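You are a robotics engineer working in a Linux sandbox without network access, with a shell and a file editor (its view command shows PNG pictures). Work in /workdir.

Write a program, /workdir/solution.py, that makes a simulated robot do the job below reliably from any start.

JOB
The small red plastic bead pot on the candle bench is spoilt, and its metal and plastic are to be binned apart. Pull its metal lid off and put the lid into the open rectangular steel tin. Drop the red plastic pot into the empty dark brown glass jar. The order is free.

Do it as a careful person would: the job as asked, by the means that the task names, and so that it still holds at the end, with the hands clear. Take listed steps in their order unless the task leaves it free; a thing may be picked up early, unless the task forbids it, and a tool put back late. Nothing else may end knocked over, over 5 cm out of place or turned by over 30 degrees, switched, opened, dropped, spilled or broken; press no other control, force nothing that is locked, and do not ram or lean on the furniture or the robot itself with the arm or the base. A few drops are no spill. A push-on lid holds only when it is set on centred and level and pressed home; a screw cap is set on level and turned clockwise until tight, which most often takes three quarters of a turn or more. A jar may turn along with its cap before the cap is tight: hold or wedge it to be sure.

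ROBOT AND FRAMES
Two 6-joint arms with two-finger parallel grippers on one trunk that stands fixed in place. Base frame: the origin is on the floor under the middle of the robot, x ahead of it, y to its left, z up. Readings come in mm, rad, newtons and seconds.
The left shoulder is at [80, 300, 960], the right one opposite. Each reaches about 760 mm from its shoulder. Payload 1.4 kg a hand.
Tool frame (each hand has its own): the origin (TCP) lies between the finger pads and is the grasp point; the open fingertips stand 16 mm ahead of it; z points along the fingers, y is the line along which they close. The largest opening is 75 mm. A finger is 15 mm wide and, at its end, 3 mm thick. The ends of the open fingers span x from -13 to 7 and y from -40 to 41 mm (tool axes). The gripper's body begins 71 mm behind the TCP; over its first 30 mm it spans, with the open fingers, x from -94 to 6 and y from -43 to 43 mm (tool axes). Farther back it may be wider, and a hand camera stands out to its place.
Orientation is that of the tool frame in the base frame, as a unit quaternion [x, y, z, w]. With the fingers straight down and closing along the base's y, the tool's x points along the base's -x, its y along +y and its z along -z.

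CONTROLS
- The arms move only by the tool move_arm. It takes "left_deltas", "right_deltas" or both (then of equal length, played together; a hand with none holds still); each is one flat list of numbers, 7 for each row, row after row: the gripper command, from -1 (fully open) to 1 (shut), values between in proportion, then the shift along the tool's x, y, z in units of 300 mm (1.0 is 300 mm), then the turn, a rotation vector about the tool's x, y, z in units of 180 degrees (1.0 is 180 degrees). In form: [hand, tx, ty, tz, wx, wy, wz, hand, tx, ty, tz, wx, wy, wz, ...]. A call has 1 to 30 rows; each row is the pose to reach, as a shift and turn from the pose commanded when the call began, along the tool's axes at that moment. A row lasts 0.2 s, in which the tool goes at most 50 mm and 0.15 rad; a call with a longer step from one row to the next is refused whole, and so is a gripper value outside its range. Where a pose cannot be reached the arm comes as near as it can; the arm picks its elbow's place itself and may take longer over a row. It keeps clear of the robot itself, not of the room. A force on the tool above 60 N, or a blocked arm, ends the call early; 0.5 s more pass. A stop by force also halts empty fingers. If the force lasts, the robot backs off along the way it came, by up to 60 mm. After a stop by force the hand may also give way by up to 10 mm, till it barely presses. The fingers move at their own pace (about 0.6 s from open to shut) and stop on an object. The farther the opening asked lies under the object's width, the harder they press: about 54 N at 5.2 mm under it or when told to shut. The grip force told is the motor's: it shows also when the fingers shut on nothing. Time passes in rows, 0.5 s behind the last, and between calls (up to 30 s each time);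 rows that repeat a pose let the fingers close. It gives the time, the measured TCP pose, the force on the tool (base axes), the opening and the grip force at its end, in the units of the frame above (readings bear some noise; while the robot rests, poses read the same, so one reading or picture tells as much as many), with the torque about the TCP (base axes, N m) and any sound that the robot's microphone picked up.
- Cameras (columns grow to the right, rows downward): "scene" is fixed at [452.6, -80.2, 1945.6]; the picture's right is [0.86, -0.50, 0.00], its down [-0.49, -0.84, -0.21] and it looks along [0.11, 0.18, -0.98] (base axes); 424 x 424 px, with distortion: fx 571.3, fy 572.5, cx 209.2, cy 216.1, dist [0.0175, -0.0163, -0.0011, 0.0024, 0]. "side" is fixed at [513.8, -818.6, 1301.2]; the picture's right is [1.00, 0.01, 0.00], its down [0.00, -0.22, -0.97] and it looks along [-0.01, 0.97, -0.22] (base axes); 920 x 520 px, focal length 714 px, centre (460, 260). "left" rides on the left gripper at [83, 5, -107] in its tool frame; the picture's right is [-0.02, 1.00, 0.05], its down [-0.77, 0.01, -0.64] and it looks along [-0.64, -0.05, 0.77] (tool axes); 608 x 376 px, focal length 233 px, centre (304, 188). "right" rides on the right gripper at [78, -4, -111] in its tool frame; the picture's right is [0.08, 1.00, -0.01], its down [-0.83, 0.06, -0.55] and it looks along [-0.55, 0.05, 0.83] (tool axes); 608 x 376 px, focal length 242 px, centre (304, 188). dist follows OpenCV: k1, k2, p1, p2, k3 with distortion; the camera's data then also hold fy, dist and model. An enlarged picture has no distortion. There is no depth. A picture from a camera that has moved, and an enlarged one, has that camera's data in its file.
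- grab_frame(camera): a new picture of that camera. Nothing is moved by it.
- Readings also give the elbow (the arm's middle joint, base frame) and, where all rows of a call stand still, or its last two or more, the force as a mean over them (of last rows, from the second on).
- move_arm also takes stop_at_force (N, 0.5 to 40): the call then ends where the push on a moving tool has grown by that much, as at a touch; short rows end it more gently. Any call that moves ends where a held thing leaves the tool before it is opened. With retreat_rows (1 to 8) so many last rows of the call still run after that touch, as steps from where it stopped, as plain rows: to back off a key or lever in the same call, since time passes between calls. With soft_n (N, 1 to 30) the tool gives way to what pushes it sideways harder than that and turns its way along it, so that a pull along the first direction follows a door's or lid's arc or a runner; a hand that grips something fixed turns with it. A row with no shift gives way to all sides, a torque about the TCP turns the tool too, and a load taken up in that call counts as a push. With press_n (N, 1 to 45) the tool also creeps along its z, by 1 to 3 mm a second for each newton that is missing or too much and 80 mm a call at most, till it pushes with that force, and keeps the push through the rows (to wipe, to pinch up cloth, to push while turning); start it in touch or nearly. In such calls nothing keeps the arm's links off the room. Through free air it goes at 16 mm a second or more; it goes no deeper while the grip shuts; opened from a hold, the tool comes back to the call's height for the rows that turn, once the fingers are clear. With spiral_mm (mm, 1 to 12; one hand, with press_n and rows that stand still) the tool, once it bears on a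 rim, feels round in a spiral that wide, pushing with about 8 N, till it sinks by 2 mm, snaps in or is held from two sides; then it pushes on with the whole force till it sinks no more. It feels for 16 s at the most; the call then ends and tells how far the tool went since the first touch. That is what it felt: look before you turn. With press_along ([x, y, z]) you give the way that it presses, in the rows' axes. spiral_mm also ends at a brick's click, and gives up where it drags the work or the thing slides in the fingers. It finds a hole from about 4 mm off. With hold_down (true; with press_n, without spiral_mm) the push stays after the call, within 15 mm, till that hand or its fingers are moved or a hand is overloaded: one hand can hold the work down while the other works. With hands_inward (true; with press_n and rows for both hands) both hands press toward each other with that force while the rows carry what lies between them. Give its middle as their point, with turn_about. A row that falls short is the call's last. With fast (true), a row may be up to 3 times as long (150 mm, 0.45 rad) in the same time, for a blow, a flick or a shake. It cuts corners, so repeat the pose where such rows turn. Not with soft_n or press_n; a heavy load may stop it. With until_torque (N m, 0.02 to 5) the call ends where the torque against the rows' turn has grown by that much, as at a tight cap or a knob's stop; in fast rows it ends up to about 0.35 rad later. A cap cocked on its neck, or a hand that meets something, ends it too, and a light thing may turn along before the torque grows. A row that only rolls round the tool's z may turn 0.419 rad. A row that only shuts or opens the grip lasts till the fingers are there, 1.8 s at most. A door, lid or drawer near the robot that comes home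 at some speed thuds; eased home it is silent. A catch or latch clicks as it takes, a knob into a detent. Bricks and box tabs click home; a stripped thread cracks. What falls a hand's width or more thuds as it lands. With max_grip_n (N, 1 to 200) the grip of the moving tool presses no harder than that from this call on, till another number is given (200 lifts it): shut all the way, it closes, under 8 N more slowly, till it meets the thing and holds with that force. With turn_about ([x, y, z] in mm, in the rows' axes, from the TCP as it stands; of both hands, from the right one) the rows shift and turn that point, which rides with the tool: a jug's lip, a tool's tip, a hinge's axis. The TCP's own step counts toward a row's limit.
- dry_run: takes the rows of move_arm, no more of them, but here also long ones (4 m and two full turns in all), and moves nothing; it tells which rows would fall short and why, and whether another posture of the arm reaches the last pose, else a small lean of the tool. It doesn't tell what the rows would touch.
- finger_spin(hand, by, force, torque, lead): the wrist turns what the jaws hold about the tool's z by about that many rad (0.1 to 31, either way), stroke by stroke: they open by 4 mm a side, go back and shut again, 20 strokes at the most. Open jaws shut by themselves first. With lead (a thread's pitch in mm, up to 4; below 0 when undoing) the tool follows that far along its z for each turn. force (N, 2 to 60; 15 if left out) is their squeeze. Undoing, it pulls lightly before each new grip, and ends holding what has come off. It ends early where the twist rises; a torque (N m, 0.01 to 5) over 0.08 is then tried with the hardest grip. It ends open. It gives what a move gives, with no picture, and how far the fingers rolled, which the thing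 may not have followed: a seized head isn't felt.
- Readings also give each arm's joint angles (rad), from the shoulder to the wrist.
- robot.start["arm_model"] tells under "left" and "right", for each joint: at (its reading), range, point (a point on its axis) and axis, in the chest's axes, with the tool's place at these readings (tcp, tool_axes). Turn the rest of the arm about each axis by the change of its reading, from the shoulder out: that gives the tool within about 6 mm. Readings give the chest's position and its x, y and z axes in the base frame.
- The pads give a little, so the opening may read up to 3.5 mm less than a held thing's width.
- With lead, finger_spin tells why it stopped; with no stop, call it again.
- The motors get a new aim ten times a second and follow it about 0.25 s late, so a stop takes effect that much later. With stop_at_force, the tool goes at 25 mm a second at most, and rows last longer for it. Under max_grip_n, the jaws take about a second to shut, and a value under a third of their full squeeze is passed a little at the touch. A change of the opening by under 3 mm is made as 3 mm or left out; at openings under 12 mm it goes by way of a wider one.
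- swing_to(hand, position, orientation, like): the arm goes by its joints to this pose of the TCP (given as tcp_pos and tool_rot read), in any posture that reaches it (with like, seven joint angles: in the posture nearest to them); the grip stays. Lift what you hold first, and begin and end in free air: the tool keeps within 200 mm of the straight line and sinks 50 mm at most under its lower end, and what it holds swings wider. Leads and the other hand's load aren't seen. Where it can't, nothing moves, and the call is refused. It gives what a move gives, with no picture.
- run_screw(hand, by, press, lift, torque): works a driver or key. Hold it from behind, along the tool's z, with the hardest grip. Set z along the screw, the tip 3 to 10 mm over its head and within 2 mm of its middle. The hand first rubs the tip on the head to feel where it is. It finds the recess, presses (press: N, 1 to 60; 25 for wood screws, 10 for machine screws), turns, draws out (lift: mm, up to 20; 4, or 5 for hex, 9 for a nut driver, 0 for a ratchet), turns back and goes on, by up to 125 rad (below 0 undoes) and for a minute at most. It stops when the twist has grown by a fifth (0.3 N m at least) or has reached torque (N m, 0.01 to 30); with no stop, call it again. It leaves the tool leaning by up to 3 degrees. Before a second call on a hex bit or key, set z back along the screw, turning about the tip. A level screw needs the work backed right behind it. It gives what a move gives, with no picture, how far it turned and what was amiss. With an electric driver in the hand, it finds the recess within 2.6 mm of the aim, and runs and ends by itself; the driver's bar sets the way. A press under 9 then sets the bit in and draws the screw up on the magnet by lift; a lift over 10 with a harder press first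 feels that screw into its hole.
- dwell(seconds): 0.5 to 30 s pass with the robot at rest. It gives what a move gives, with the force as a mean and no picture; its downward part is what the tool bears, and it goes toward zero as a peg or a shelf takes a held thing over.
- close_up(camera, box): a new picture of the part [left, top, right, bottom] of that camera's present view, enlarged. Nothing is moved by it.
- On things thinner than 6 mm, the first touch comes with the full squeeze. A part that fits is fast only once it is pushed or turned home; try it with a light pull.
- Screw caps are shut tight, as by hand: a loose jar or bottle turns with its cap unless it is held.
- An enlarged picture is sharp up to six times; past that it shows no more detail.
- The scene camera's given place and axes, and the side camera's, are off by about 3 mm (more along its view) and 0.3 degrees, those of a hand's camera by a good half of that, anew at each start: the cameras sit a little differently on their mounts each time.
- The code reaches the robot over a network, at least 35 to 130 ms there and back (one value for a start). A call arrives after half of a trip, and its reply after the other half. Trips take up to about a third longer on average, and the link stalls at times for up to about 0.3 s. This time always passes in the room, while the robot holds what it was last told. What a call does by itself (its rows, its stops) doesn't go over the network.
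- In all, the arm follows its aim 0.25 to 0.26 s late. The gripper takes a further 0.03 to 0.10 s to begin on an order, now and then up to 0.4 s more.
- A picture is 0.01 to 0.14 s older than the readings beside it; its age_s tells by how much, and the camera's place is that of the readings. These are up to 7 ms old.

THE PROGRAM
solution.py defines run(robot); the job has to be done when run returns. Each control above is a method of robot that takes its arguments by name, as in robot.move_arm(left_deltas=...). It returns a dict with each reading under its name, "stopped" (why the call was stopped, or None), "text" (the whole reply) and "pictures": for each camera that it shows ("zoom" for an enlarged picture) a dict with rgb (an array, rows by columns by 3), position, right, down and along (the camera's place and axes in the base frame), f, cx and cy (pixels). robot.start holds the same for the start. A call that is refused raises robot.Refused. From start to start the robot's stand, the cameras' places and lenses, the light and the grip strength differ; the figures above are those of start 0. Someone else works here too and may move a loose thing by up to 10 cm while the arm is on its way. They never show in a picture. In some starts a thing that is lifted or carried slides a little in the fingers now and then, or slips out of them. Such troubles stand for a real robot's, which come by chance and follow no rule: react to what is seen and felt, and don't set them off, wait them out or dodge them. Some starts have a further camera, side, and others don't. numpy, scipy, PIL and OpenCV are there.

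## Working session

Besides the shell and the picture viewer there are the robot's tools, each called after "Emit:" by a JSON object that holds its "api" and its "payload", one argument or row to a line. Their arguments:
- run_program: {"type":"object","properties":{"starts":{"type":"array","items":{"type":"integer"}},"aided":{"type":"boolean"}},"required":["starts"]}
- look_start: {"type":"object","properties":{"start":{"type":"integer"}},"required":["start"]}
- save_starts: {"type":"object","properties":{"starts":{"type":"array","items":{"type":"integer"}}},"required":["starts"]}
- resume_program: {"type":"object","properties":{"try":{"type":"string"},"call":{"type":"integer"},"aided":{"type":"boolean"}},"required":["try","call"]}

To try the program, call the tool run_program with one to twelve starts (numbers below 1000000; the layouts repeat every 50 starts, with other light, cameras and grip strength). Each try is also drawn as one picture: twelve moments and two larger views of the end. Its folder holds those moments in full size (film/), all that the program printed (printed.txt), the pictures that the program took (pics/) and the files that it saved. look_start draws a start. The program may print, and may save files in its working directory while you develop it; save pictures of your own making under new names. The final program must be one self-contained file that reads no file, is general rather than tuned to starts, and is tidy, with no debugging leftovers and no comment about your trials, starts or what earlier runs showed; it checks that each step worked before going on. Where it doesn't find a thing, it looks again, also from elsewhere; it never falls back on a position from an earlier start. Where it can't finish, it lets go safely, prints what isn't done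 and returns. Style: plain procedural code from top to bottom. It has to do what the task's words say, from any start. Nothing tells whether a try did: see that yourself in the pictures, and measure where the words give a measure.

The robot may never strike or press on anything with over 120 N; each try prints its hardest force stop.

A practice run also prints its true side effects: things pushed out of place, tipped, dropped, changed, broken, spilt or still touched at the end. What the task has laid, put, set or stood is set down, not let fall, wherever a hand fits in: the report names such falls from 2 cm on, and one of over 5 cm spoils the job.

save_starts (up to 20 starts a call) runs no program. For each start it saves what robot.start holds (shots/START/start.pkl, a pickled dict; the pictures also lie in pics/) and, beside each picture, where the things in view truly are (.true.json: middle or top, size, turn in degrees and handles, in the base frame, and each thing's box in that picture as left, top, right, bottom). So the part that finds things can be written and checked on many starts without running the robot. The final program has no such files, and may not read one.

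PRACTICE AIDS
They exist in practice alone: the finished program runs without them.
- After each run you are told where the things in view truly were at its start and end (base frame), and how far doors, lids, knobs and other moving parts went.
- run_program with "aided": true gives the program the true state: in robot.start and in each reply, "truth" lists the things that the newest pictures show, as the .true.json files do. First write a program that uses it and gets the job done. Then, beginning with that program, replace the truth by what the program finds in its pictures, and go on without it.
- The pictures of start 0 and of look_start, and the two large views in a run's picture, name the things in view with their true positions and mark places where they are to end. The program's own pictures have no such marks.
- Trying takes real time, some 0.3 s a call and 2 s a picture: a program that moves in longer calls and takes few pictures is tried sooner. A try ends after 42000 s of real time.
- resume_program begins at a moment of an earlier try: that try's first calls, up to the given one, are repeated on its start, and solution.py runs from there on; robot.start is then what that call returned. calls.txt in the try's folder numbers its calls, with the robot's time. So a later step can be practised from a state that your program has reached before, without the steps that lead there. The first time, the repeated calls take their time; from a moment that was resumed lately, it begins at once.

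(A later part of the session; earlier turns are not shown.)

```bash
cd /workdir && ls && wc -l src/*.py dev/shim.py && cat src/a_base.py
```

```text
dev
m1.png
m2.png
pics
runs
shots
solution.py
src
start0
v.png
  236 src/a_base.py
  130 src/b_pic.py
  111 src/c_scene.py
  206 src/d_hands.py
  417 src/e_job.py
   84 dev/shim.py
 1184 total
"""Pull the metal lid off the red bead pot, put the lid into the steel tin and drop the pot into the glass jar.

Lengths are in mm. "True" poses are in the base frame as the scene camera gives it; each arm's
readings are tied to that frame by what its hand camera sees.
"""
import cv2
import numpy as np
from scipy import ndimage
from scipy.spatial.transform import Rotation

UP = np.array([0.0, 0.0, 1.0])
OPEN = 75.0
JOINTS = [0, 1, 3, 4, 5, 6]                      # the readings that belong to real joints
FRICTION = np.array([3, 11, 7, 4, 3, 3]) * 1e-3  # rad by which a moving joint is expected to trail its aim
STIFFNESS = np.array([80, 80, 80, 40, 10, 10])   # N m to the rad
LEAST_ELBOW = 0.55                               # rad, a little short of the stretched arm

POT_RADIUS, POT_HEIGHT = 21.7, 40.0
LID_RADIUS, LID_TOP_RADIUS, LID_HEIGHT = 22.7, 22.2, 10.0
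JAR_RADIUS, JAR_HEIGHT, MOUTH_RADIUS = 44.0, 77.0, 32.0
JAR_PROFILE = ([-77, -27, -23, -19, -16, -13, -11, -5, -3.5], [44, 44, 43.6, 42.5, 41, 38.5, 36, 36, 36])
TIN_HALF, TIN_HEIGHT, TIN_CORNER = np.array([50.0, 40.0]), 50.0, 8.0

LID_IN_HAND = np.array([1.5, 0.0, 11.0])         # where the middles of the two parts are gripped, in tool axes
POT_IN_HAND = np.array([-9.5, 0.0, 8.5])
LID_TILT, POT_TILT = 35, 87                      # the hands' tilts at these grips
EDGE_ZONE = 76                                   # how far behind the bench's edge a level hand can take a thing
GRIP_FORCE = 40


# ---------------------------------------------------------------- geometry

def unit(v):
    return v / np.linalg.norm(v, axis=-1, keepdims=True)


def level(heading):
    """The level direction with this heading (degrees)."""
    return np.array([np.cos(np.radians(heading)), np.sin(np.radians(heading)), 0.0])


def heading_of(v):
    return np.degrees(np.arctan2(v[1], v[0]))


def tool_axes(heading, tilt):
    """Fingers that close along a level line, raised by tilt degrees from straight down."""
    z = np.sin(np.radians(tilt)) * level(heading) - np.cos(np.radians(tilt)) * UP
    y = level(heading + 90)
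    return np.column_stack([np.cross(y, z), y, z])


def turn_matrix(rotvec):
    return Rotation.from_rotvec(rotvec).as_matrix()


def turn_vector(matrix):
    return Rotation.from_matrix(matrix).as_rotvec()


def kalman(state, doubt, H, surprise, noise):
    """A state and its covariance after measurements with these standard errors."""
    gain = doubt @ H.T @ np.linalg.inv(H @ doubt @ H.T + np.diag(np.square(noise)))
    return state + gain @ surprise, doubt - gain @ H @ doubt


# ---------------------------------------------------------------- arms

def make_arm(robot, side):
    model = robot.start["arm_model"][side]
    chest = np.array(robot.start["chest position"])
    limits = np.array(model["range"])[JOINTS] + [0.04, -0.04]
    limits[2, 0] = LEAST_ELBOW
    arm = {
        "robot": robot, "side": side, "limits": limits,
        "at": np.array(model["at"])[JOINTS],
        "axis": unit(np.array(model["axis"])[JOINTS]),
        "point": np.array(model["point"])[JOINTS] + chest,
        "tcp": np.array(model["tcp"]) + chest,
        "tool": turn_matrix(turn_vector(np.array(model["tool_axes"]).T)),
        "error": np.zeros(9),                    # six joint offsets and a shift of the whole arm
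        "doubt": np.diag(np.r_[np.radians([0.8, 2, 2, 2.5, 1.5, 2.5]), 5, 5, 6] ** 2),
        "drag": np.r_[np.zeros(6), FRICTION],    # by how much each joint trails through sag and through friction
        "drag doubt": np.diag(np.r_[0.6 * FRICTION, 0.2 * FRICTION] ** 2) + np.outer(*[np.r_[np.zeros(6), 0.35 * FRICTION]] * 2),
        "mount": np.zeros(3),                    # how far the camera sits off its stated place
        "width": OPEN,
    }
    read(arm, robot.start)
    arm["aim"] = arm["q"]
    return arm


def read(arm, reply):
    side = arm["side"]
    arm["q"] = np.array(reply[side + "_joint angles"])[JOINTS]
    arm["opening"] = reply[side + "_opening"]


def kinematics(arm, q):
    """Tool position, tool axes and Jacobian at these joint angles."""
    R, t = np.eye(3), np.zeros(3)
    axes, points = [], []
    turns = turn_matrix(arm["axis"] * (q - arm["at"])[:, None])
    for axis, point, turn in zip(arm["axis"], arm["point"], turns):
        axes.append(R @ axis)
        points.append(R @ point + t)
        t = t + R @ (point - turn @ point)
        R = R @ turn
    p = R @ arm["tcp"] + t
    return p, R @ arm["tool"], np.vstack([np.cross(axes, p - np.array(points)).T, np.array(axes).T])


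def true_pose(arm, q=None):
    p, R, _ = kinematics(arm, (arm["q"] if q is None else q) + arm["error"][:6])
    return p + arm["error"][6:], R


def solve(arm, p, R, q=None):
    """The joint readings that come nearest to a true pose, and by how many mm they miss it."""
    q = arm["at"] if q is None else q
    weight = np.array([1, 1, 1, 150, 150, 150])
    low, high = arm["limits"].T
    for _ in range(40):
        here, axes, J = kinematics(arm, q + arm["error"][:6])
        miss = weight * np.r_[p - here - arm["error"][6:], turn_vector(R @ axes.T)]
        J = weight[:, None] * J
        step = np.linalg.solve(J.T @ J + 30 * np.eye(6), J.T @ miss)
        J = J * ~((q <= low) & (step < 0) | (q >= high) & (step > 0))
        step = np.linalg.solve(J.T @ J + 30 * np.eye(6), J.T @ miss)
        if abs(step).max() < 1e-4:
            break
        q = np.clip(q + step * min(1, 0.3 / abs(step).max()), low, high)
    return q, np.linalg.norm(miss)


def rows_for(arm, aims):
    p0, R0, _ = kinematics(arm, arm["aim"])
    rows = []
    for aim in aims:
        p, R, _ = kinematics(arm, aim)
        rows += [1 - 2 * arm["width"] / OPEN, *(R0.T @ (p - p0) / 300), *(turn_vector(R0.T @ R) / np.pi)]
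    return [float(v) for v in rows]


def anchor(arm):
    """Command the pose that the arm is in, so that its aim is known again."""
    arm["aim"] = arm["q"]
    p, R, _ = kinematics(arm, arm["q"])
    try:
        read(arm, arm["robot"].swing_to(hand=arm["side"], position=p.tolist(), like=np.insert(arm["q"], 2, 0).tolist(),
                                        orientation=Rotation.from_matrix(R).as_quat().tolist()))
    except arm["robot"].Refused:
        pass


def play(parts, **options):
    """Play lists of joint aims, given as (arm, aims) pairs. True if all rows ran."""
    robot = parts[0][0]["robot"]
    deltas = {arm["side"] + "_deltas": rows_for(arm, aims) for arm, aims in parts}
    try:
        reply = robot.move_arm(**deltas, **options)
    except robot.Refused:
        return False
    whole = not reply["stopped"] and "short by" not in reply["text"]
    for arm, aims in parts:
        read(arm, reply)
        arm["aim"] = aims[-1]
        if not whole:
            anchor(arm)
    return whole


def steps_to(arm, start, end):
    """Joint aims that lead from one to another in steps that a row allows."""
    (p0, R0, _), (p, R, _) = kinematics(arm, start), kinematics(arm, end)
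    count = int(max(np.linalg.norm(p - p0) / 45, np.linalg.norm(turn_vector(R0.T @ R)) / 0.135)) + 1
    return [*np.linspace(start, end, count + 1)[1:]]


def follow(arm, path):
    """Run through joint angles, aiming beyond each by the joints' drag, and learn that drag. True if all ran."""
    sag, friction = arm["drag"].reshape(2, 6)
    last = turned_at = arm["q"]
    way, aims = np.zeros(6), [arm["aim"]]
    for q in path:
        new_way = np.where(abs(q - last) > 0.001, np.sign(q - last), way)
        turned_at = np.where(new_way != way, last, turned_at)
        aim = np.where(new_way != 0, q + sag + new_way * friction, aims[-1] + q - last)
        aims += steps_to(arm, aims[-1], np.clip(aim, *(arm["limits"] + [-0.03, 0.03]).T))
        last, way = q, new_way
    travel = min(np.linalg.norm(last - arm["q"]), 1) + 0.1
    if not all(play([(arm, aims[first:first + 30])]) for first in range(1, len(aims), 30)):
        return False
    trail = arm["aim"] - arm["q"]
    slid = way * (arm["q"] - turned_at) > 0.004
    telling = slid | (abs(trail - sag) > friction)
    H = np.hstack([np.eye(6), np.diag(np.where(slid, way, np.sign(trail - sag)))])[telling]
    per_mm = np.linalg.inv(kinematics(arm, last)[2])[:, :3]
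    doubt = arm["drag doubt"] + travel * np.diag(np.r_[0.2 * FRICTION, 0.15 * FRICTION] ** 2)
    doubt[:6, :6] += 0.3 * travel * per_mm @ per_mm.T
    noise = (0.001 + 0.25 * FRICTION)[telling]
    arm["drag"], arm["drag doubt"] = kalman(arm["drag"], doubt, H, trail[telling] - H @ arm["drag"], noise)
    return True


def move(arm, p, R=None, pace=25):
    """Ease the tool along a straight line to a true pose, at about pace mm a row. True if nothing stopped it."""
    p0, R0 = true_pose(arm)
    turn = np.zeros(3) if R is None else turn_vector(R @ R0.T)
    count = int(max(np.linalg.norm(p - p0) / pace, np.linalg.norm(turn) / 0.07)) + 2
    path = [arm["q"]]
    for share in (1 - np.cos(np.pi * np.arange(1, count + 1) / count)) / 2:
        path.append(solve(arm, p0 + share * (p - p0), turn_matrix(share * turn) @ R0, path[-1])[0])
    return follow(arm, path[1:])


def settle(arm, p, R, within, pace=12):
    """Move to a true pose, then take out what friction leaves over with the light joints, from the elbow on."""
    if not move(arm, p, R, pace):
        return False
    for _ in range(8):
        miss = p - true_pose(arm)[0]
        if not within < np.linalg.norm(miss) < 20:
            break
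        J = kinematics(arm, arm["q"])[2][:3] * [0, 0, 1, 1, 1, 0]
        step = np.linalg.solve(J.T @ J + np.diag([1, 1, 6000, 1000, 1000, 1]), J.T @ miss)
        if not follow(arm, [arm["q"] + step] * 2):
            return False
    return np.linalg.norm(p - true_pose(arm)[0]) < within + 4


def grip(arm, width, **options):
    arm["width"] = width
    play([(arm, [arm["aim"]] * 2)], **options)
```

```bash
cd /workdir && cat src/b_pic.py src/c_scene.py
```

```text
# ---------------------------------------------------------------- pictures

def project(view, points):
    d = np.asarray(points) - view["position"]
    x, y = d @ view["right"] / (d @ view["along"]), d @ view["down"] / (d @ view["along"])
    if view.get("dist") is not None:
        k1, k2, p1, p2, k3 = view["dist"]
        r = x * x + y * y
        gain = 1 + r * (k1 + r * (k2 + r * k3))
        x, y = x * gain + 2 * p1 * x * y + p2 * (r + 2 * x * x), y * gain + 2 * p2 * x * y + p1 * (r + 2 * y * y)
    return np.stack([view["cx"] + view["f"] * x, view["cy"] + view.get("fy", view["f"]) * y], axis=-1)


def ray(view, pixel):
    x, y = (pixel[0] - view["cx"]) / view["f"], (pixel[1] - view["cy"]) / view["f"]
    return unit(view["along"] + x * view["right"] + y * view["down"])


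def scale(view, point):
    """Pixels to the mm at a point."""
    return view["f"] / max((point - view["position"]) @ view["along"], 30)


def sample(image, pixels):
    """An image's values (with a last axis for its channels) at any array of pixel places."""
    count = pixels.size // 2
    where = np.resize((pixels - 0.5).astype(np.float32), (count // 512 + 1, 512, 2))
    values = cv2.remap(image, where, None, cv2.INTER_LINEAR, borderMode=cv2.BORDER_REPLICATE)
    return values.reshape(where.size // 2, -1)[:count].reshape(*pixels.shape[:-1], -1)


def in_view(view, pixels):
    return ((pixels > 2) & (pixels < np.array(view["rgb"].shape[1::-1]) - 2)).all(axis=-1)


def picture(robot, camera):
    return robot.grab_frame(camera=camera)["pictures"][camera]


def enlarged(robot, camera, view, point, reach):
    """A close-up of what lies within reach of a point, or None if the camera doesn't look there."""
    size = np.array(view["rgb"].shape[1::-1])
    middle = project(view, point)
    if not in_view(view, middle):
        return None
    half = min(max(reach * scale(view, point), size[1] / 12), size[1] / 2) * size / size[1]
    middle = np.clip(middle, half, size - half)
    box = [int(round(v)) for v in np.r_[middle - half, middle + half]]
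    return robot.close_up(camera=camera, box=box)["pictures"]["zoom"]


def corrected(arm, view):
    """A hand camera's picture with the camera where it truly is, as far as that is known."""
    p, R = true_pose(arm)
    place, axes = arm["camera"]
    return dict(view, position=p + R @ (place + arm["mount"]), right=R @ axes[0], down=R @ axes[1], along=R @ axes[2])


def shades(view, blur=0.8):
    return np.log(cv2.GaussianBlur(view["rgb"].astype(np.float32), (0, 0), blur) + 20)


def detail(view):
    return shades(view) - shades(view, 4)


def darkness(view):
    return -shades(view).mean(axis=2)


def redness(view):
    r, g, b = cv2.split(cv2.GaussianBlur(view["rgb"].astype(np.float32), (0, 0), 0.8))
    return (r - g - np.maximum(g - b, 0)) / np.maximum(r + g + b + 20, 170)


def contrast(image, pixels, normals):
    """Edge strength: for one channel the fall along the normals, for colours any change."""
    change = sample(image, pixels - normals) - sample(image, pixels + normals)
    return change[..., 0] if image.ndim == 2 else np.linalg.norm(change, axis=-1)


def outline(view, points, tangents):
    """Where a curve lies in the picture, with its normals."""
    pixels = project(view, points)
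    along = unit(project(view, points + 0.05 * tangents) - pixels)
    return pixels, along[..., ::-1] * [-1, 1]


def edge_scores(view, image, points, tangents, blur, cap, strict=False):
    """How well each point of a curve, or of many curves, lies on an edge that is blurred by so many pixels.

    With strict, edges that cross the curve don't count.
    """
    pixels, normals = outline(view, points, tangents)
    image = cv2.GaussianBlur(image, (0, 0), blur)
    strength = contrast(image, pixels, 2 * blur * normals)
    if strict:
        strength = np.maximum(strength - 2 * contrast(image, pixels, 2 * blur * normals[..., ::-1] * [-1, 1]), 0)
    return np.minimum(strength / cap, 1) * in_view(view, pixels)


def fit_edges(view, image, shape, guess, doubt, widths):
    """Fit shape(x) -> (points, tangents) to an image's edges, searching ever more narrowly (mm).

    Gives x and the share of the outline that lies on an edge.
    """
    x = np.array(guess, float)
    prior = 1 / np.square(np.array(doubt, float))
    k = scale(view, shape(x)[0].mean(axis=0))
    for width in widths:
        pixels, normals = outline(view, *shape(x))
        steps = np.linspace(-1, 1, 2 * int(3 * width * k) + 7)
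        tried = pixels[:, None] + (width * k + 1) * steps[:, None] * normals[:, None]
        strength = np.maximum(contrast(image, tried, normals[:, None]), 0) * in_view(view, tried)
        best = np.arange(len(pixels)), np.argmax(strength * np.exp(-0.5 * steps ** 2), axis=1)
        trust = np.minimum(strength[best] / (np.median(strength[best]) + 1e-3), 1)
        for _ in range(3):
            pixels = project(view, shape(x)[0])
            gap = ((tried[best] - pixels) * normals).sum(axis=1) / k
            J = np.array([((project(view, shape(x + d)[0]) - pixels) * normals).sum(axis=1) / k / 0.05
                          for d in 0.05 * np.eye(len(x))]).T
            w = trust / (1 + (gap / max(0.3, width / 3)) ** 2) ** 2
            x += np.linalg.solve(J.T @ (w[:, None] * J) + np.diag(prior), J.T @ (w * gap) + prior * (guess - x))
    return x, np.mean((abs(gap) < 0.5) & (trust > 0.3))


def grid(*axes):
    return np.stack(np.meshgrid(*axes, indexing="ij"), axis=-1).reshape(-1, len(axes))


# ---------------------------------------------------------------- what the scene camera sees

def ring(middle, radius, count=48):
    """Points and tangents of a level circle."""
    out = np.array([level(heading) for heading in np.arange(count) * 360 / count + 3])
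    return middle + radius * out, np.cross(UP, out)


def blobs(view, image, height, inner, outer):
    """Places at a height, best first, where a disc is higher in an image than a ring round it."""
    places = grid(np.arange(360, 900, 3.0), np.arange(-540, 540, 3.0), [height]).reshape(180, 360, 3)
    pixels = project(view, places)
    plan = cv2.GaussianBlur(sample(image, pixels), (0, 0), 0.6)
    size = 2 * round(inner / 3) + 1
    disc = cv2.getStructuringElement(cv2.MORPH_ELLIPSE, (size, size))
    around = [np.roll(plan, np.round(step[:2] / 3).astype(int), (0, 1)) for step in ring(0, outer, 16)[0]]
    score = (cv2.filter2D(plan, -1, disc / disc.sum()) - np.percentile(around, 80, axis=0)) * in_view(view, pixels)
    peaks = (score == ndimage.maximum_filter(score, 15)) & (score > 0.03)
    return places[peaks][np.argsort(-score[peaks])]


def see_ring(robot, guess, radius, spread, look, least, height_doubt=0.01):
    """Find a level circle near a guess in a close-up of the scene. Gives its middle or None."""
    view = enlarged(robot, "scene", robot.start["pictures"]["scene"], guess, radius + spread + 8)
    if view is None:
        return None
    image = look(view)
    steps = np.arange(-spread, spread + 0.1, 0.8)
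    shifts = grid(steps, steps, [0])
    points, tangents = ring(guess, radius)
    score = edge_scores(view, image, points + shifts[:, None], tangents, 0.6, 0.1).mean(axis=1)
    middle, share = fit_edges(view, image, lambda x: ring(x, radius, 96), guess + shifts[score.argmax()],
                              [50, 50, height_doubt], [1.5, 1, 0.8, 0.6])
    DEV['ring']=(round(score.max(),2),round(share,2))
    return middle if score.max() > 0.33 and (score.max() + share) / 2 > least else None


def find_jar(robot, height, height_doubt=0.01):
    """The middle of the jar's dark mouth, which lies at about this height, or None."""
    view = picture(robot, "scene")
    for guess in blobs(view, darkness(view), height, 28, 62)[:3]:
        mouth = see_ring(robot, guess, MOUTH_RADIUS, 20, darkness, 0.55, height_doubt)
        if mouth is not None:
            return mouth
    return None


def pot_in_jar(robot, bench):
    """Whether red shows in the jar's mouth."""
    mouth = find_jar(robot, bench["height"] + JAR_HEIGHT)
    mouth = bench["jar"] if mouth is None else mouth
    view = enlarged(robot, "scene", robot.start["pictures"]["scene"], mouth, 50)
    inside = np.vstack([ring(mouth, radius, 2 * radius)[0] for radius in range(3, 28, 3)])
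    DEV['red']=np.percentile(sample(redness(view), project(view, inside)), 88)
    return view is not None and np.percentile(sample(redness(view), project(view, inside)), 88) > 0.085


def find_lid(robot, bench, height, height_doubt=0.01):
    """The middle of the lid's top, which lies at about this height, or None."""
    view = picture(robot, "scene")
    guesses = blobs(view, -darkness(view), height, 11, 21)
    off_jar = np.linalg.norm(guesses - bench["jar"], axis=1) > 60
    for guess in guesses[off_jar & (inset(bench, guesses) > 10) & (guesses[:, 1] < 150)][:6]:
        top = see_ring(robot, guess, LID_TOP_RADIUS, 20, detail, 0.65, height_doubt)
        if top is not None:
            return top
    return None


def inset(bench, places):
    """How far places lie behind the bench's front edge."""
    return places @ level(bench["heading"]) - bench["edge"]


def place(bench, behind, y, above):
    """The place at about this y that lies so far behind the bench's edge and above its top."""
    p = np.array([bench["edge"], y, bench["height"] + above])
    return p + (behind - inset(bench, p)) * level(bench["heading"])


def find_edge(robot, height):
    """The heading across the front edge of a top of this height, and how far off that edge is; or None."""
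    view = picture(robot, "scene")
    image = detail(view)
    edges, headings = np.arange(620, 340, -1.5), np.arange(-20, 20.1, 0.5)
    score = []
    for heading in headings:
        along = level(heading + 90)
        points = height * UP + edges[:, None, None] * level(heading) + np.linspace(-220, 220, 60)[:, None] * along
        score.append(edge_scores(view, image, points, along, 0.5, 0.2).mean(axis=1))
    best = np.max(score, axis=1).argmax()
    lines = score[best]
    return {"heading": headings[best], "edge": edges[np.argmax(lines > 0.8 * lines.max())]} if lines.max() > 0.25 else None


def find_bench(robot):
    """The bench's front edge and height, which the seen sizes of jar and lid give, with their places; or None."""
    mouth = find_jar(robot, robot.start["chest position"][2], 100)
    bench = None if mouth is None else find_edge(robot, mouth[2] - JAR_HEIGHT)
    if bench is None:
        return None
    bench["jar"] = mouth
    top = find_lid(robot, bench, mouth[2] - JAR_HEIGHT + POT_HEIGHT + LID_HEIGHT, 100)
    if top is None:
        return None
    bench["height"] = (mouth[2] - JAR_HEIGHT + top[2] - POT_HEIGHT - LID_HEIGHT) / 2
    bench.update(find_edge(robot, bench["height"]) or {})
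    bench["station"] = place(bench, 52, top[1], 0)
    return bench
```

```bash
cd /workdir && cat src/d_hands.py
```

```text
# ---------------------------------------------------------------- what the hands see

def finger_shape():
    """The edges of the open fingers that a hand's camera sees, in tool axes."""
    z = np.linspace(10, -35, 16)
    outer = np.column_stack([8.1 - 0.07 * z, np.interp(-z, [-10, 16, 35], [39.9, 43.0, 49.4]), z])
    z = np.linspace(13, -23, 13)
    inner = np.column_stack([0.85 * z - 20.6, np.interp(-z, [-1, 26], [38.25, 39.6]), z])
    curves = [curve * [1, side, 1] for curve in (outer, inner) for side in (-1, 1)]
    return np.vstack(curves), unit(np.vstack([np.gradient(curve, axis=0) for curve in curves]))


def find_mount(arm):
    """Measure, from the open fingers in its picture, how the hand's camera sits on its bracket."""
    view = arm["robot"].start["pictures"][arm["side"]]
    arm["camera"] = ((view["position"] - arm["tcp"]) @ arm["tool"],
                     np.array([view["right"], view["down"], view["along"]]) @ arm["tool"])
    points, tangents = finger_shape()
    points, tangents = arm["tcp"] + points @ arm["tool"].T, tangents @ arm["tool"].T
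    image = shades(view, 0.7)
    shifts = grid(*[np.arange(-6, 6.1, 1.0)] * 3)
    score = np.minimum(contrast(image, *outline(view, points + shifts[:, None], tangents)), 0.3).mean(axis=1)
    shift, share = fit_edges(view, image, lambda x: (points + x, tangents), shifts[score.argmax()], [3, 3, 3], [1, 0.6])
    if share > 0.5:
        arm["mount"] = -shift @ arm["tool"]


def axis_of(x):
    """The axis of a round thing whose pose is its middle and its lean along x and y in percent."""
    return unit(np.array([x[3], x[4], 100.0]))


def pot_shape(view, x):
    """The outline of the red wall of the pot under its lid."""
    middle, axis = x[:3], axis_of(x)
    away = view["position"] - middle
    above = away @ axis
    front = unit(away - above * axis)
    limb = np.arccos(min(POT_RADIUS / (away @ front), 0.9))
    angles = np.r_[[-limb] * 14, [limb] * 14, np.tile(np.linspace(-0.93, 0.93, 22) * limb, 2)][:, None]
    heights = np.r_[np.tile(np.linspace(-17, 15, 14), 2), [-POT_HEIGHT / 2] * 22, [POT_HEIGHT / 2] * 22][:, None]
    radii = np.r_[[POT_RADIUS] * 50, [LID_RADIUS if above > POT_HEIGHT / 2 else POT_RADIUS] * 22][:, None]
    out = np.cos(angles) * front + np.sin(angles) * np.cross(axis, front)
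    around = np.cross(axis, out)
    tangents = np.vstack([[-axis] * 14, [axis] * 14, around[28:50], -around[50:]])
    return middle + radii * out + heights * axis, tangents


def see_round(arm, guess, spread, shape, look, cap, above, reach, least=0.55):
    """Find an upright round thing near a guess in the hand's camera. Gives its pose (see axis_of) or None."""
    view = corrected(arm, picture(arm["robot"], arm["side"]))
    image = look(view)
    sight = unit(guess - view["position"])
    across = unit(np.cross(sight, UP))
    steps = np.arange(-spread, spread + 1, 2.0)
    shifts = grid(steps, steps, steps[::3]) @ np.array([across, np.cross(across, sight), sight])
    points, tangents = shape(view, np.r_[guess, 0, 0])
    score = edge_scores(view, image, points[::2] + shifts[:, None], tangents[::2], 1.5, cap).mean(axis=1)
    x = np.r_[guess + shifts[score.argmax()], 0, 0]
    x, _ = fit_edges(view, image, lambda x: shape(view, x), x, [30, 30, 30, 10, 10], [5, 3, 1.5, 1])
    close = enlarged(arm["robot"], arm["side"], view, x[:3] - above, reach) if score.max() > 0.2 else None
    if close is None:
        return None
    close = corrected(arm, close)
    x, share = fit_edges(close, look(close), lambda x: shape(close, x), x, [30, 30, 30, 15, 15], [3, 1.5, 1, 0.6])
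    DEV['round']=(score.max(),share)
    return x if share > least else None


def see_pot(arm, guess, spread):
    return see_round(arm, guess, spread, pot_shape, redness, 0.2, 0 * UP, 42)


def jar_shape(view, x):
    """The outline of the jar, whose pose is the middle of its mouth and its lean."""
    mouth, axis = x[:3], axis_of(x)
    away = view["position"] - mouth
    above = away @ axis
    front = unit(away - above * axis)
    heights = np.tile(np.r_[np.linspace(-60, -27, 12), np.linspace(-24, -13, 8), -4.5, -4], 2)
    radii = np.interp(heights, *JAR_PROFILE)
    slopes = np.interp(heights + 0.5, *JAR_PROFILE) - np.interp(heights - 0.5, *JAR_PROFILE)
    sides = np.repeat([-1, 1], len(heights) // 2)
    limbs = sides * np.arccos(np.clip((radii + slopes * (above - heights)) / (away @ front), -1, 1))
    angles = np.r_[limbs, np.linspace(-1.1, 1.1, 20) + np.pi * (above > 0)][:, None]
    out = np.cos(angles) * front + np.sin(angles) * np.cross(axis, front)
    tangents = np.vstack([sides[:, None] * (axis + slopes[:, None] * out[:-20]), np.sign(above) * np.cross(axis, out[-20:])])
    return mouth + np.r_[radii, [33.5] * 20][:, None] * out + np.r_[heights, [0] * 20][:, None] * axis, tangents


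def see_jar(arm, guess, spread, least=0.6):
    """Find the jar's mouth near a guess in the hand's camera. Gives its pose or None."""
    return see_round(arm, guess, spread, jar_shape, darkness, 0.4, 28 * UP, 62, least)


def watch(arm, point):
    """The fine pattern that a resting hand's camera sees round a point, as a unit vector."""
    view = corrected(arm, arm["robot"].start["pictures"][arm["side"]])
    close = enlarged(arm["robot"], arm["side"], view, point, 36)
    return unit(np.clip(shades(close, 3) - shades(close, 12), -0.08, 0.08).ravel())


def tin_shape(view, x):
    """The tin's rim and its two outermost corners; its pose is the rim's middle, its lean and its heading."""
    axis = axis_of(x)
    across = unit(np.cross(axis, level(x[5])))
    frame = np.array([np.cross(across, axis), across, axis])
    a, b = TIN_HALF - [1.0, 1.8]
    run = np.linspace(-0.82, 0.82, 14)
    points = [[a * s, b * t, 0] for t in (-1, 1) for s in run] + [[a * t, b * s, 0] for t in (-1, 1) for s in run]
    arcs = np.array([level(quarter + step) for quarter in range(0, 360, 90) for step in (20, 45, 70)])
    points += [*(np.sign(arcs) * np.r_[TIN_HALF - TIN_CORNER, 0] + (TIN_CORNER - 1.6) * arcs)]
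    camera = frame @ (view["position"] - x[:3])
    corners = grid([-1, 1], [-1, 1], [0]) * np.r_[TIN_HALF - TIN_CORNER, 0]
    sights = unit((corners - camera) * [1, 1, 0])
    for side in (-1, 1):
        outermost = np.argmax(side * sights @ np.cross(camera, UP))
        limb = corners[outermost] + side * (TIN_CORNER - 0.5) * np.cross(UP, sights[outermost])
        points += [limb - depth * UP for depth in np.linspace(5, 44, 8)]
    tangents = np.vstack([np.repeat(np.eye(3)[:2], 28, axis=0), np.cross(UP, arcs), [UP] * 16])
    return x[:3] + np.array(points) @ frame, tangents @ frame


def best_fit(view, shape, places, headings, blur, apart):
    """Of a thing's outlines at these places and headings, refine the likeliest. Gives the best pose and its score."""
    image, sharp = shades(view), shades(view, 0.7) - shades(view, 2.5)
    middle = places.mean(axis=0)
    poses, scores = [], []
    for heading in headings:
        points, tangents = shape(view, np.r_[middle, 0, 0, heading])
        scores.append(edge_scores(view, image, points[::2] - middle + places[:, None], tangents[::2], blur, 0.2, True).mean(axis=1))
        poses.append(np.hstack([places, np.tile([0, 0, heading], (len(places), 1))]))
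    poses, fits = np.vstack(poses)[np.argsort(-np.hstack(scores))], []
    while len(poses) and len(fits) < 14:
        x, _ = fit_edges(view, sharp, lambda x: shape(view, x), poses[0], [20, 20, 8, 2, 2, 10], [4, 2.5, 1.5, 1, 0.7])
        fits.append((x, np.max([edge_scores(view, sharp, shape(view, x)[0] + slack, shape(view, x)[1], 0.5, 0.1, True)
                                for slack in 0.5 * np.vstack([np.eye(3), -np.eye(3)])], axis=0).mean()))
        poses = poses[np.linalg.norm(poses - poses[0], axis=1) > apart]
    DEV['fits']=fits
    return max(fits, key=lambda fit: fit[1])


def seek(arm, shape, near, spread, headings, below, reach):
    """Find a thing in the hand's camera, with its top within spread of a place. Gives its pose and a score."""
    view = corrected(arm, picture(arm["robot"], arm["side"]))
    foot = np.r_[view["position"][:2], near[2]]
    bearings = np.array([level(heading) for heading in heading_of(view["along"]) + np.arange(-48, 48, 0.7)])
    places = (foot + np.geomspace(110, 520, 80)[:, None, None] * bearings).reshape(-1, 3)
    places = np.vstack([near, places[np.linalg.norm(places - near, axis=1) < spread]])
    x, s0 = best_fit(view, shape, places, headings, 1.2, 20)
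    close = enlarged(arm["robot"], arm["side"], view, x[:3] - below * UP, reach)
    if close is None:
        return x, 0
    close = corrected(arm, close)
    steps = np.arange(-12, 13, 2.0)
    places = x[:3] + grid(steps, steps, 2 * steps[::3]) @ np.array([view["right"], view["down"], unit(x[:3] - view["position"])])
    if len(headings) > 1:
        headings = x[5] + grid([0, 90], [-6, -3, 0, 3, 6]).sum(axis=1)
    DEV['tin0']=(x,s0)
    return best_fit(close, shape, places, headings, 0.6 * scale(close, x[:3]), 6)


def see_tin(arm, near, spread):
    x, score = seek(arm, tin_shape, near, spread, range(-90, 90, 8), 18, 62)
    DEV['tin']=(DEV['tin0'][1],score);DEV['x']=x
    return x if score > 0.72 else None


def lid_shape(view, x):
    """The outline of the lid lying flat, whose pose begins with the middle of its top."""
    points, tangents = ring(x[:3], LID_TOP_RADIUS, 40)
    front = np.array([level(heading_of(view["position"] - x[:3]) + turn) for turn in np.linspace(-75, 75, 20)])
    return np.vstack([points, x[:3] + LID_RADIUS * front - LID_HEIGHT * UP]), np.vstack([tangents, np.cross(UP, front)])


def see_lid(arm, near, spread):
    x, score = seek(arm, lid_shape, near, spread, [0], 5, 36)
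    DEV['tin']=(DEV['tin0'][1],score);DEV['x']=x
    return x if score > 0.72 else None


def see_bare_pot(view, bench):
    """The middle of the pot, however it lies on the bench, from its red patch in any picture; or None."""
    red = cv2.morphologyEx((redness(view) > 0.1).astype(np.uint8), cv2.MORPH_OPEN, np.ones((3, 3)))
    _, _, boxes, centres = cv2.connectedComponentsWithStats(red)
    for area, centre in zip(boxes[1:, cv2.CC_STAT_AREA], centres[1:]):
        sight = ray(view, centre + 0.5)
        middle = view["position"] + sight * (bench["height"] + POT_RADIUS - view["position"][2]) / min(sight[2], -0.01)
        size = area * (sight @ view["along"]) / scale(view, middle) ** 2
        off_jar = np.linalg.norm((middle - bench["jar"])[:2]) > 55 and middle[1] < bench["jar"][1] + 200
        if 1000 < size < 3400 and 0 < inset(bench, middle) < 340 and off_jar:
            return middle
    return None


def learn(arm, seen, middle, lean_doubt=0.006):
    """Correct the arm's errors so that a thing seen with this pose stands upright at middle."""
    p, _, J = kinematics(arm, arm["q"] + arm["error"][:6])
    lever, axis = seen[:3] - p - arm["error"][6:], axis_of(seen)
    H = np.block([[J[:3] + np.cross(J[3:].T, lever).T, np.eye(3)],
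                  [np.cross(J[3:].T, axis).T[:2], np.zeros((2, 3))]])
    doubt = arm["doubt"] + np.diag(np.r_[[0.002] * 6, 1, 1, 1] ** 2)
    noise = [0.5, 0.5, 0.4, lean_doubt, lean_doubt]
    arm["error"], arm["doubt"] = kalman(arm["error"], doubt, H, np.r_[middle - seen[:3], -axis[:2]], noise)
```

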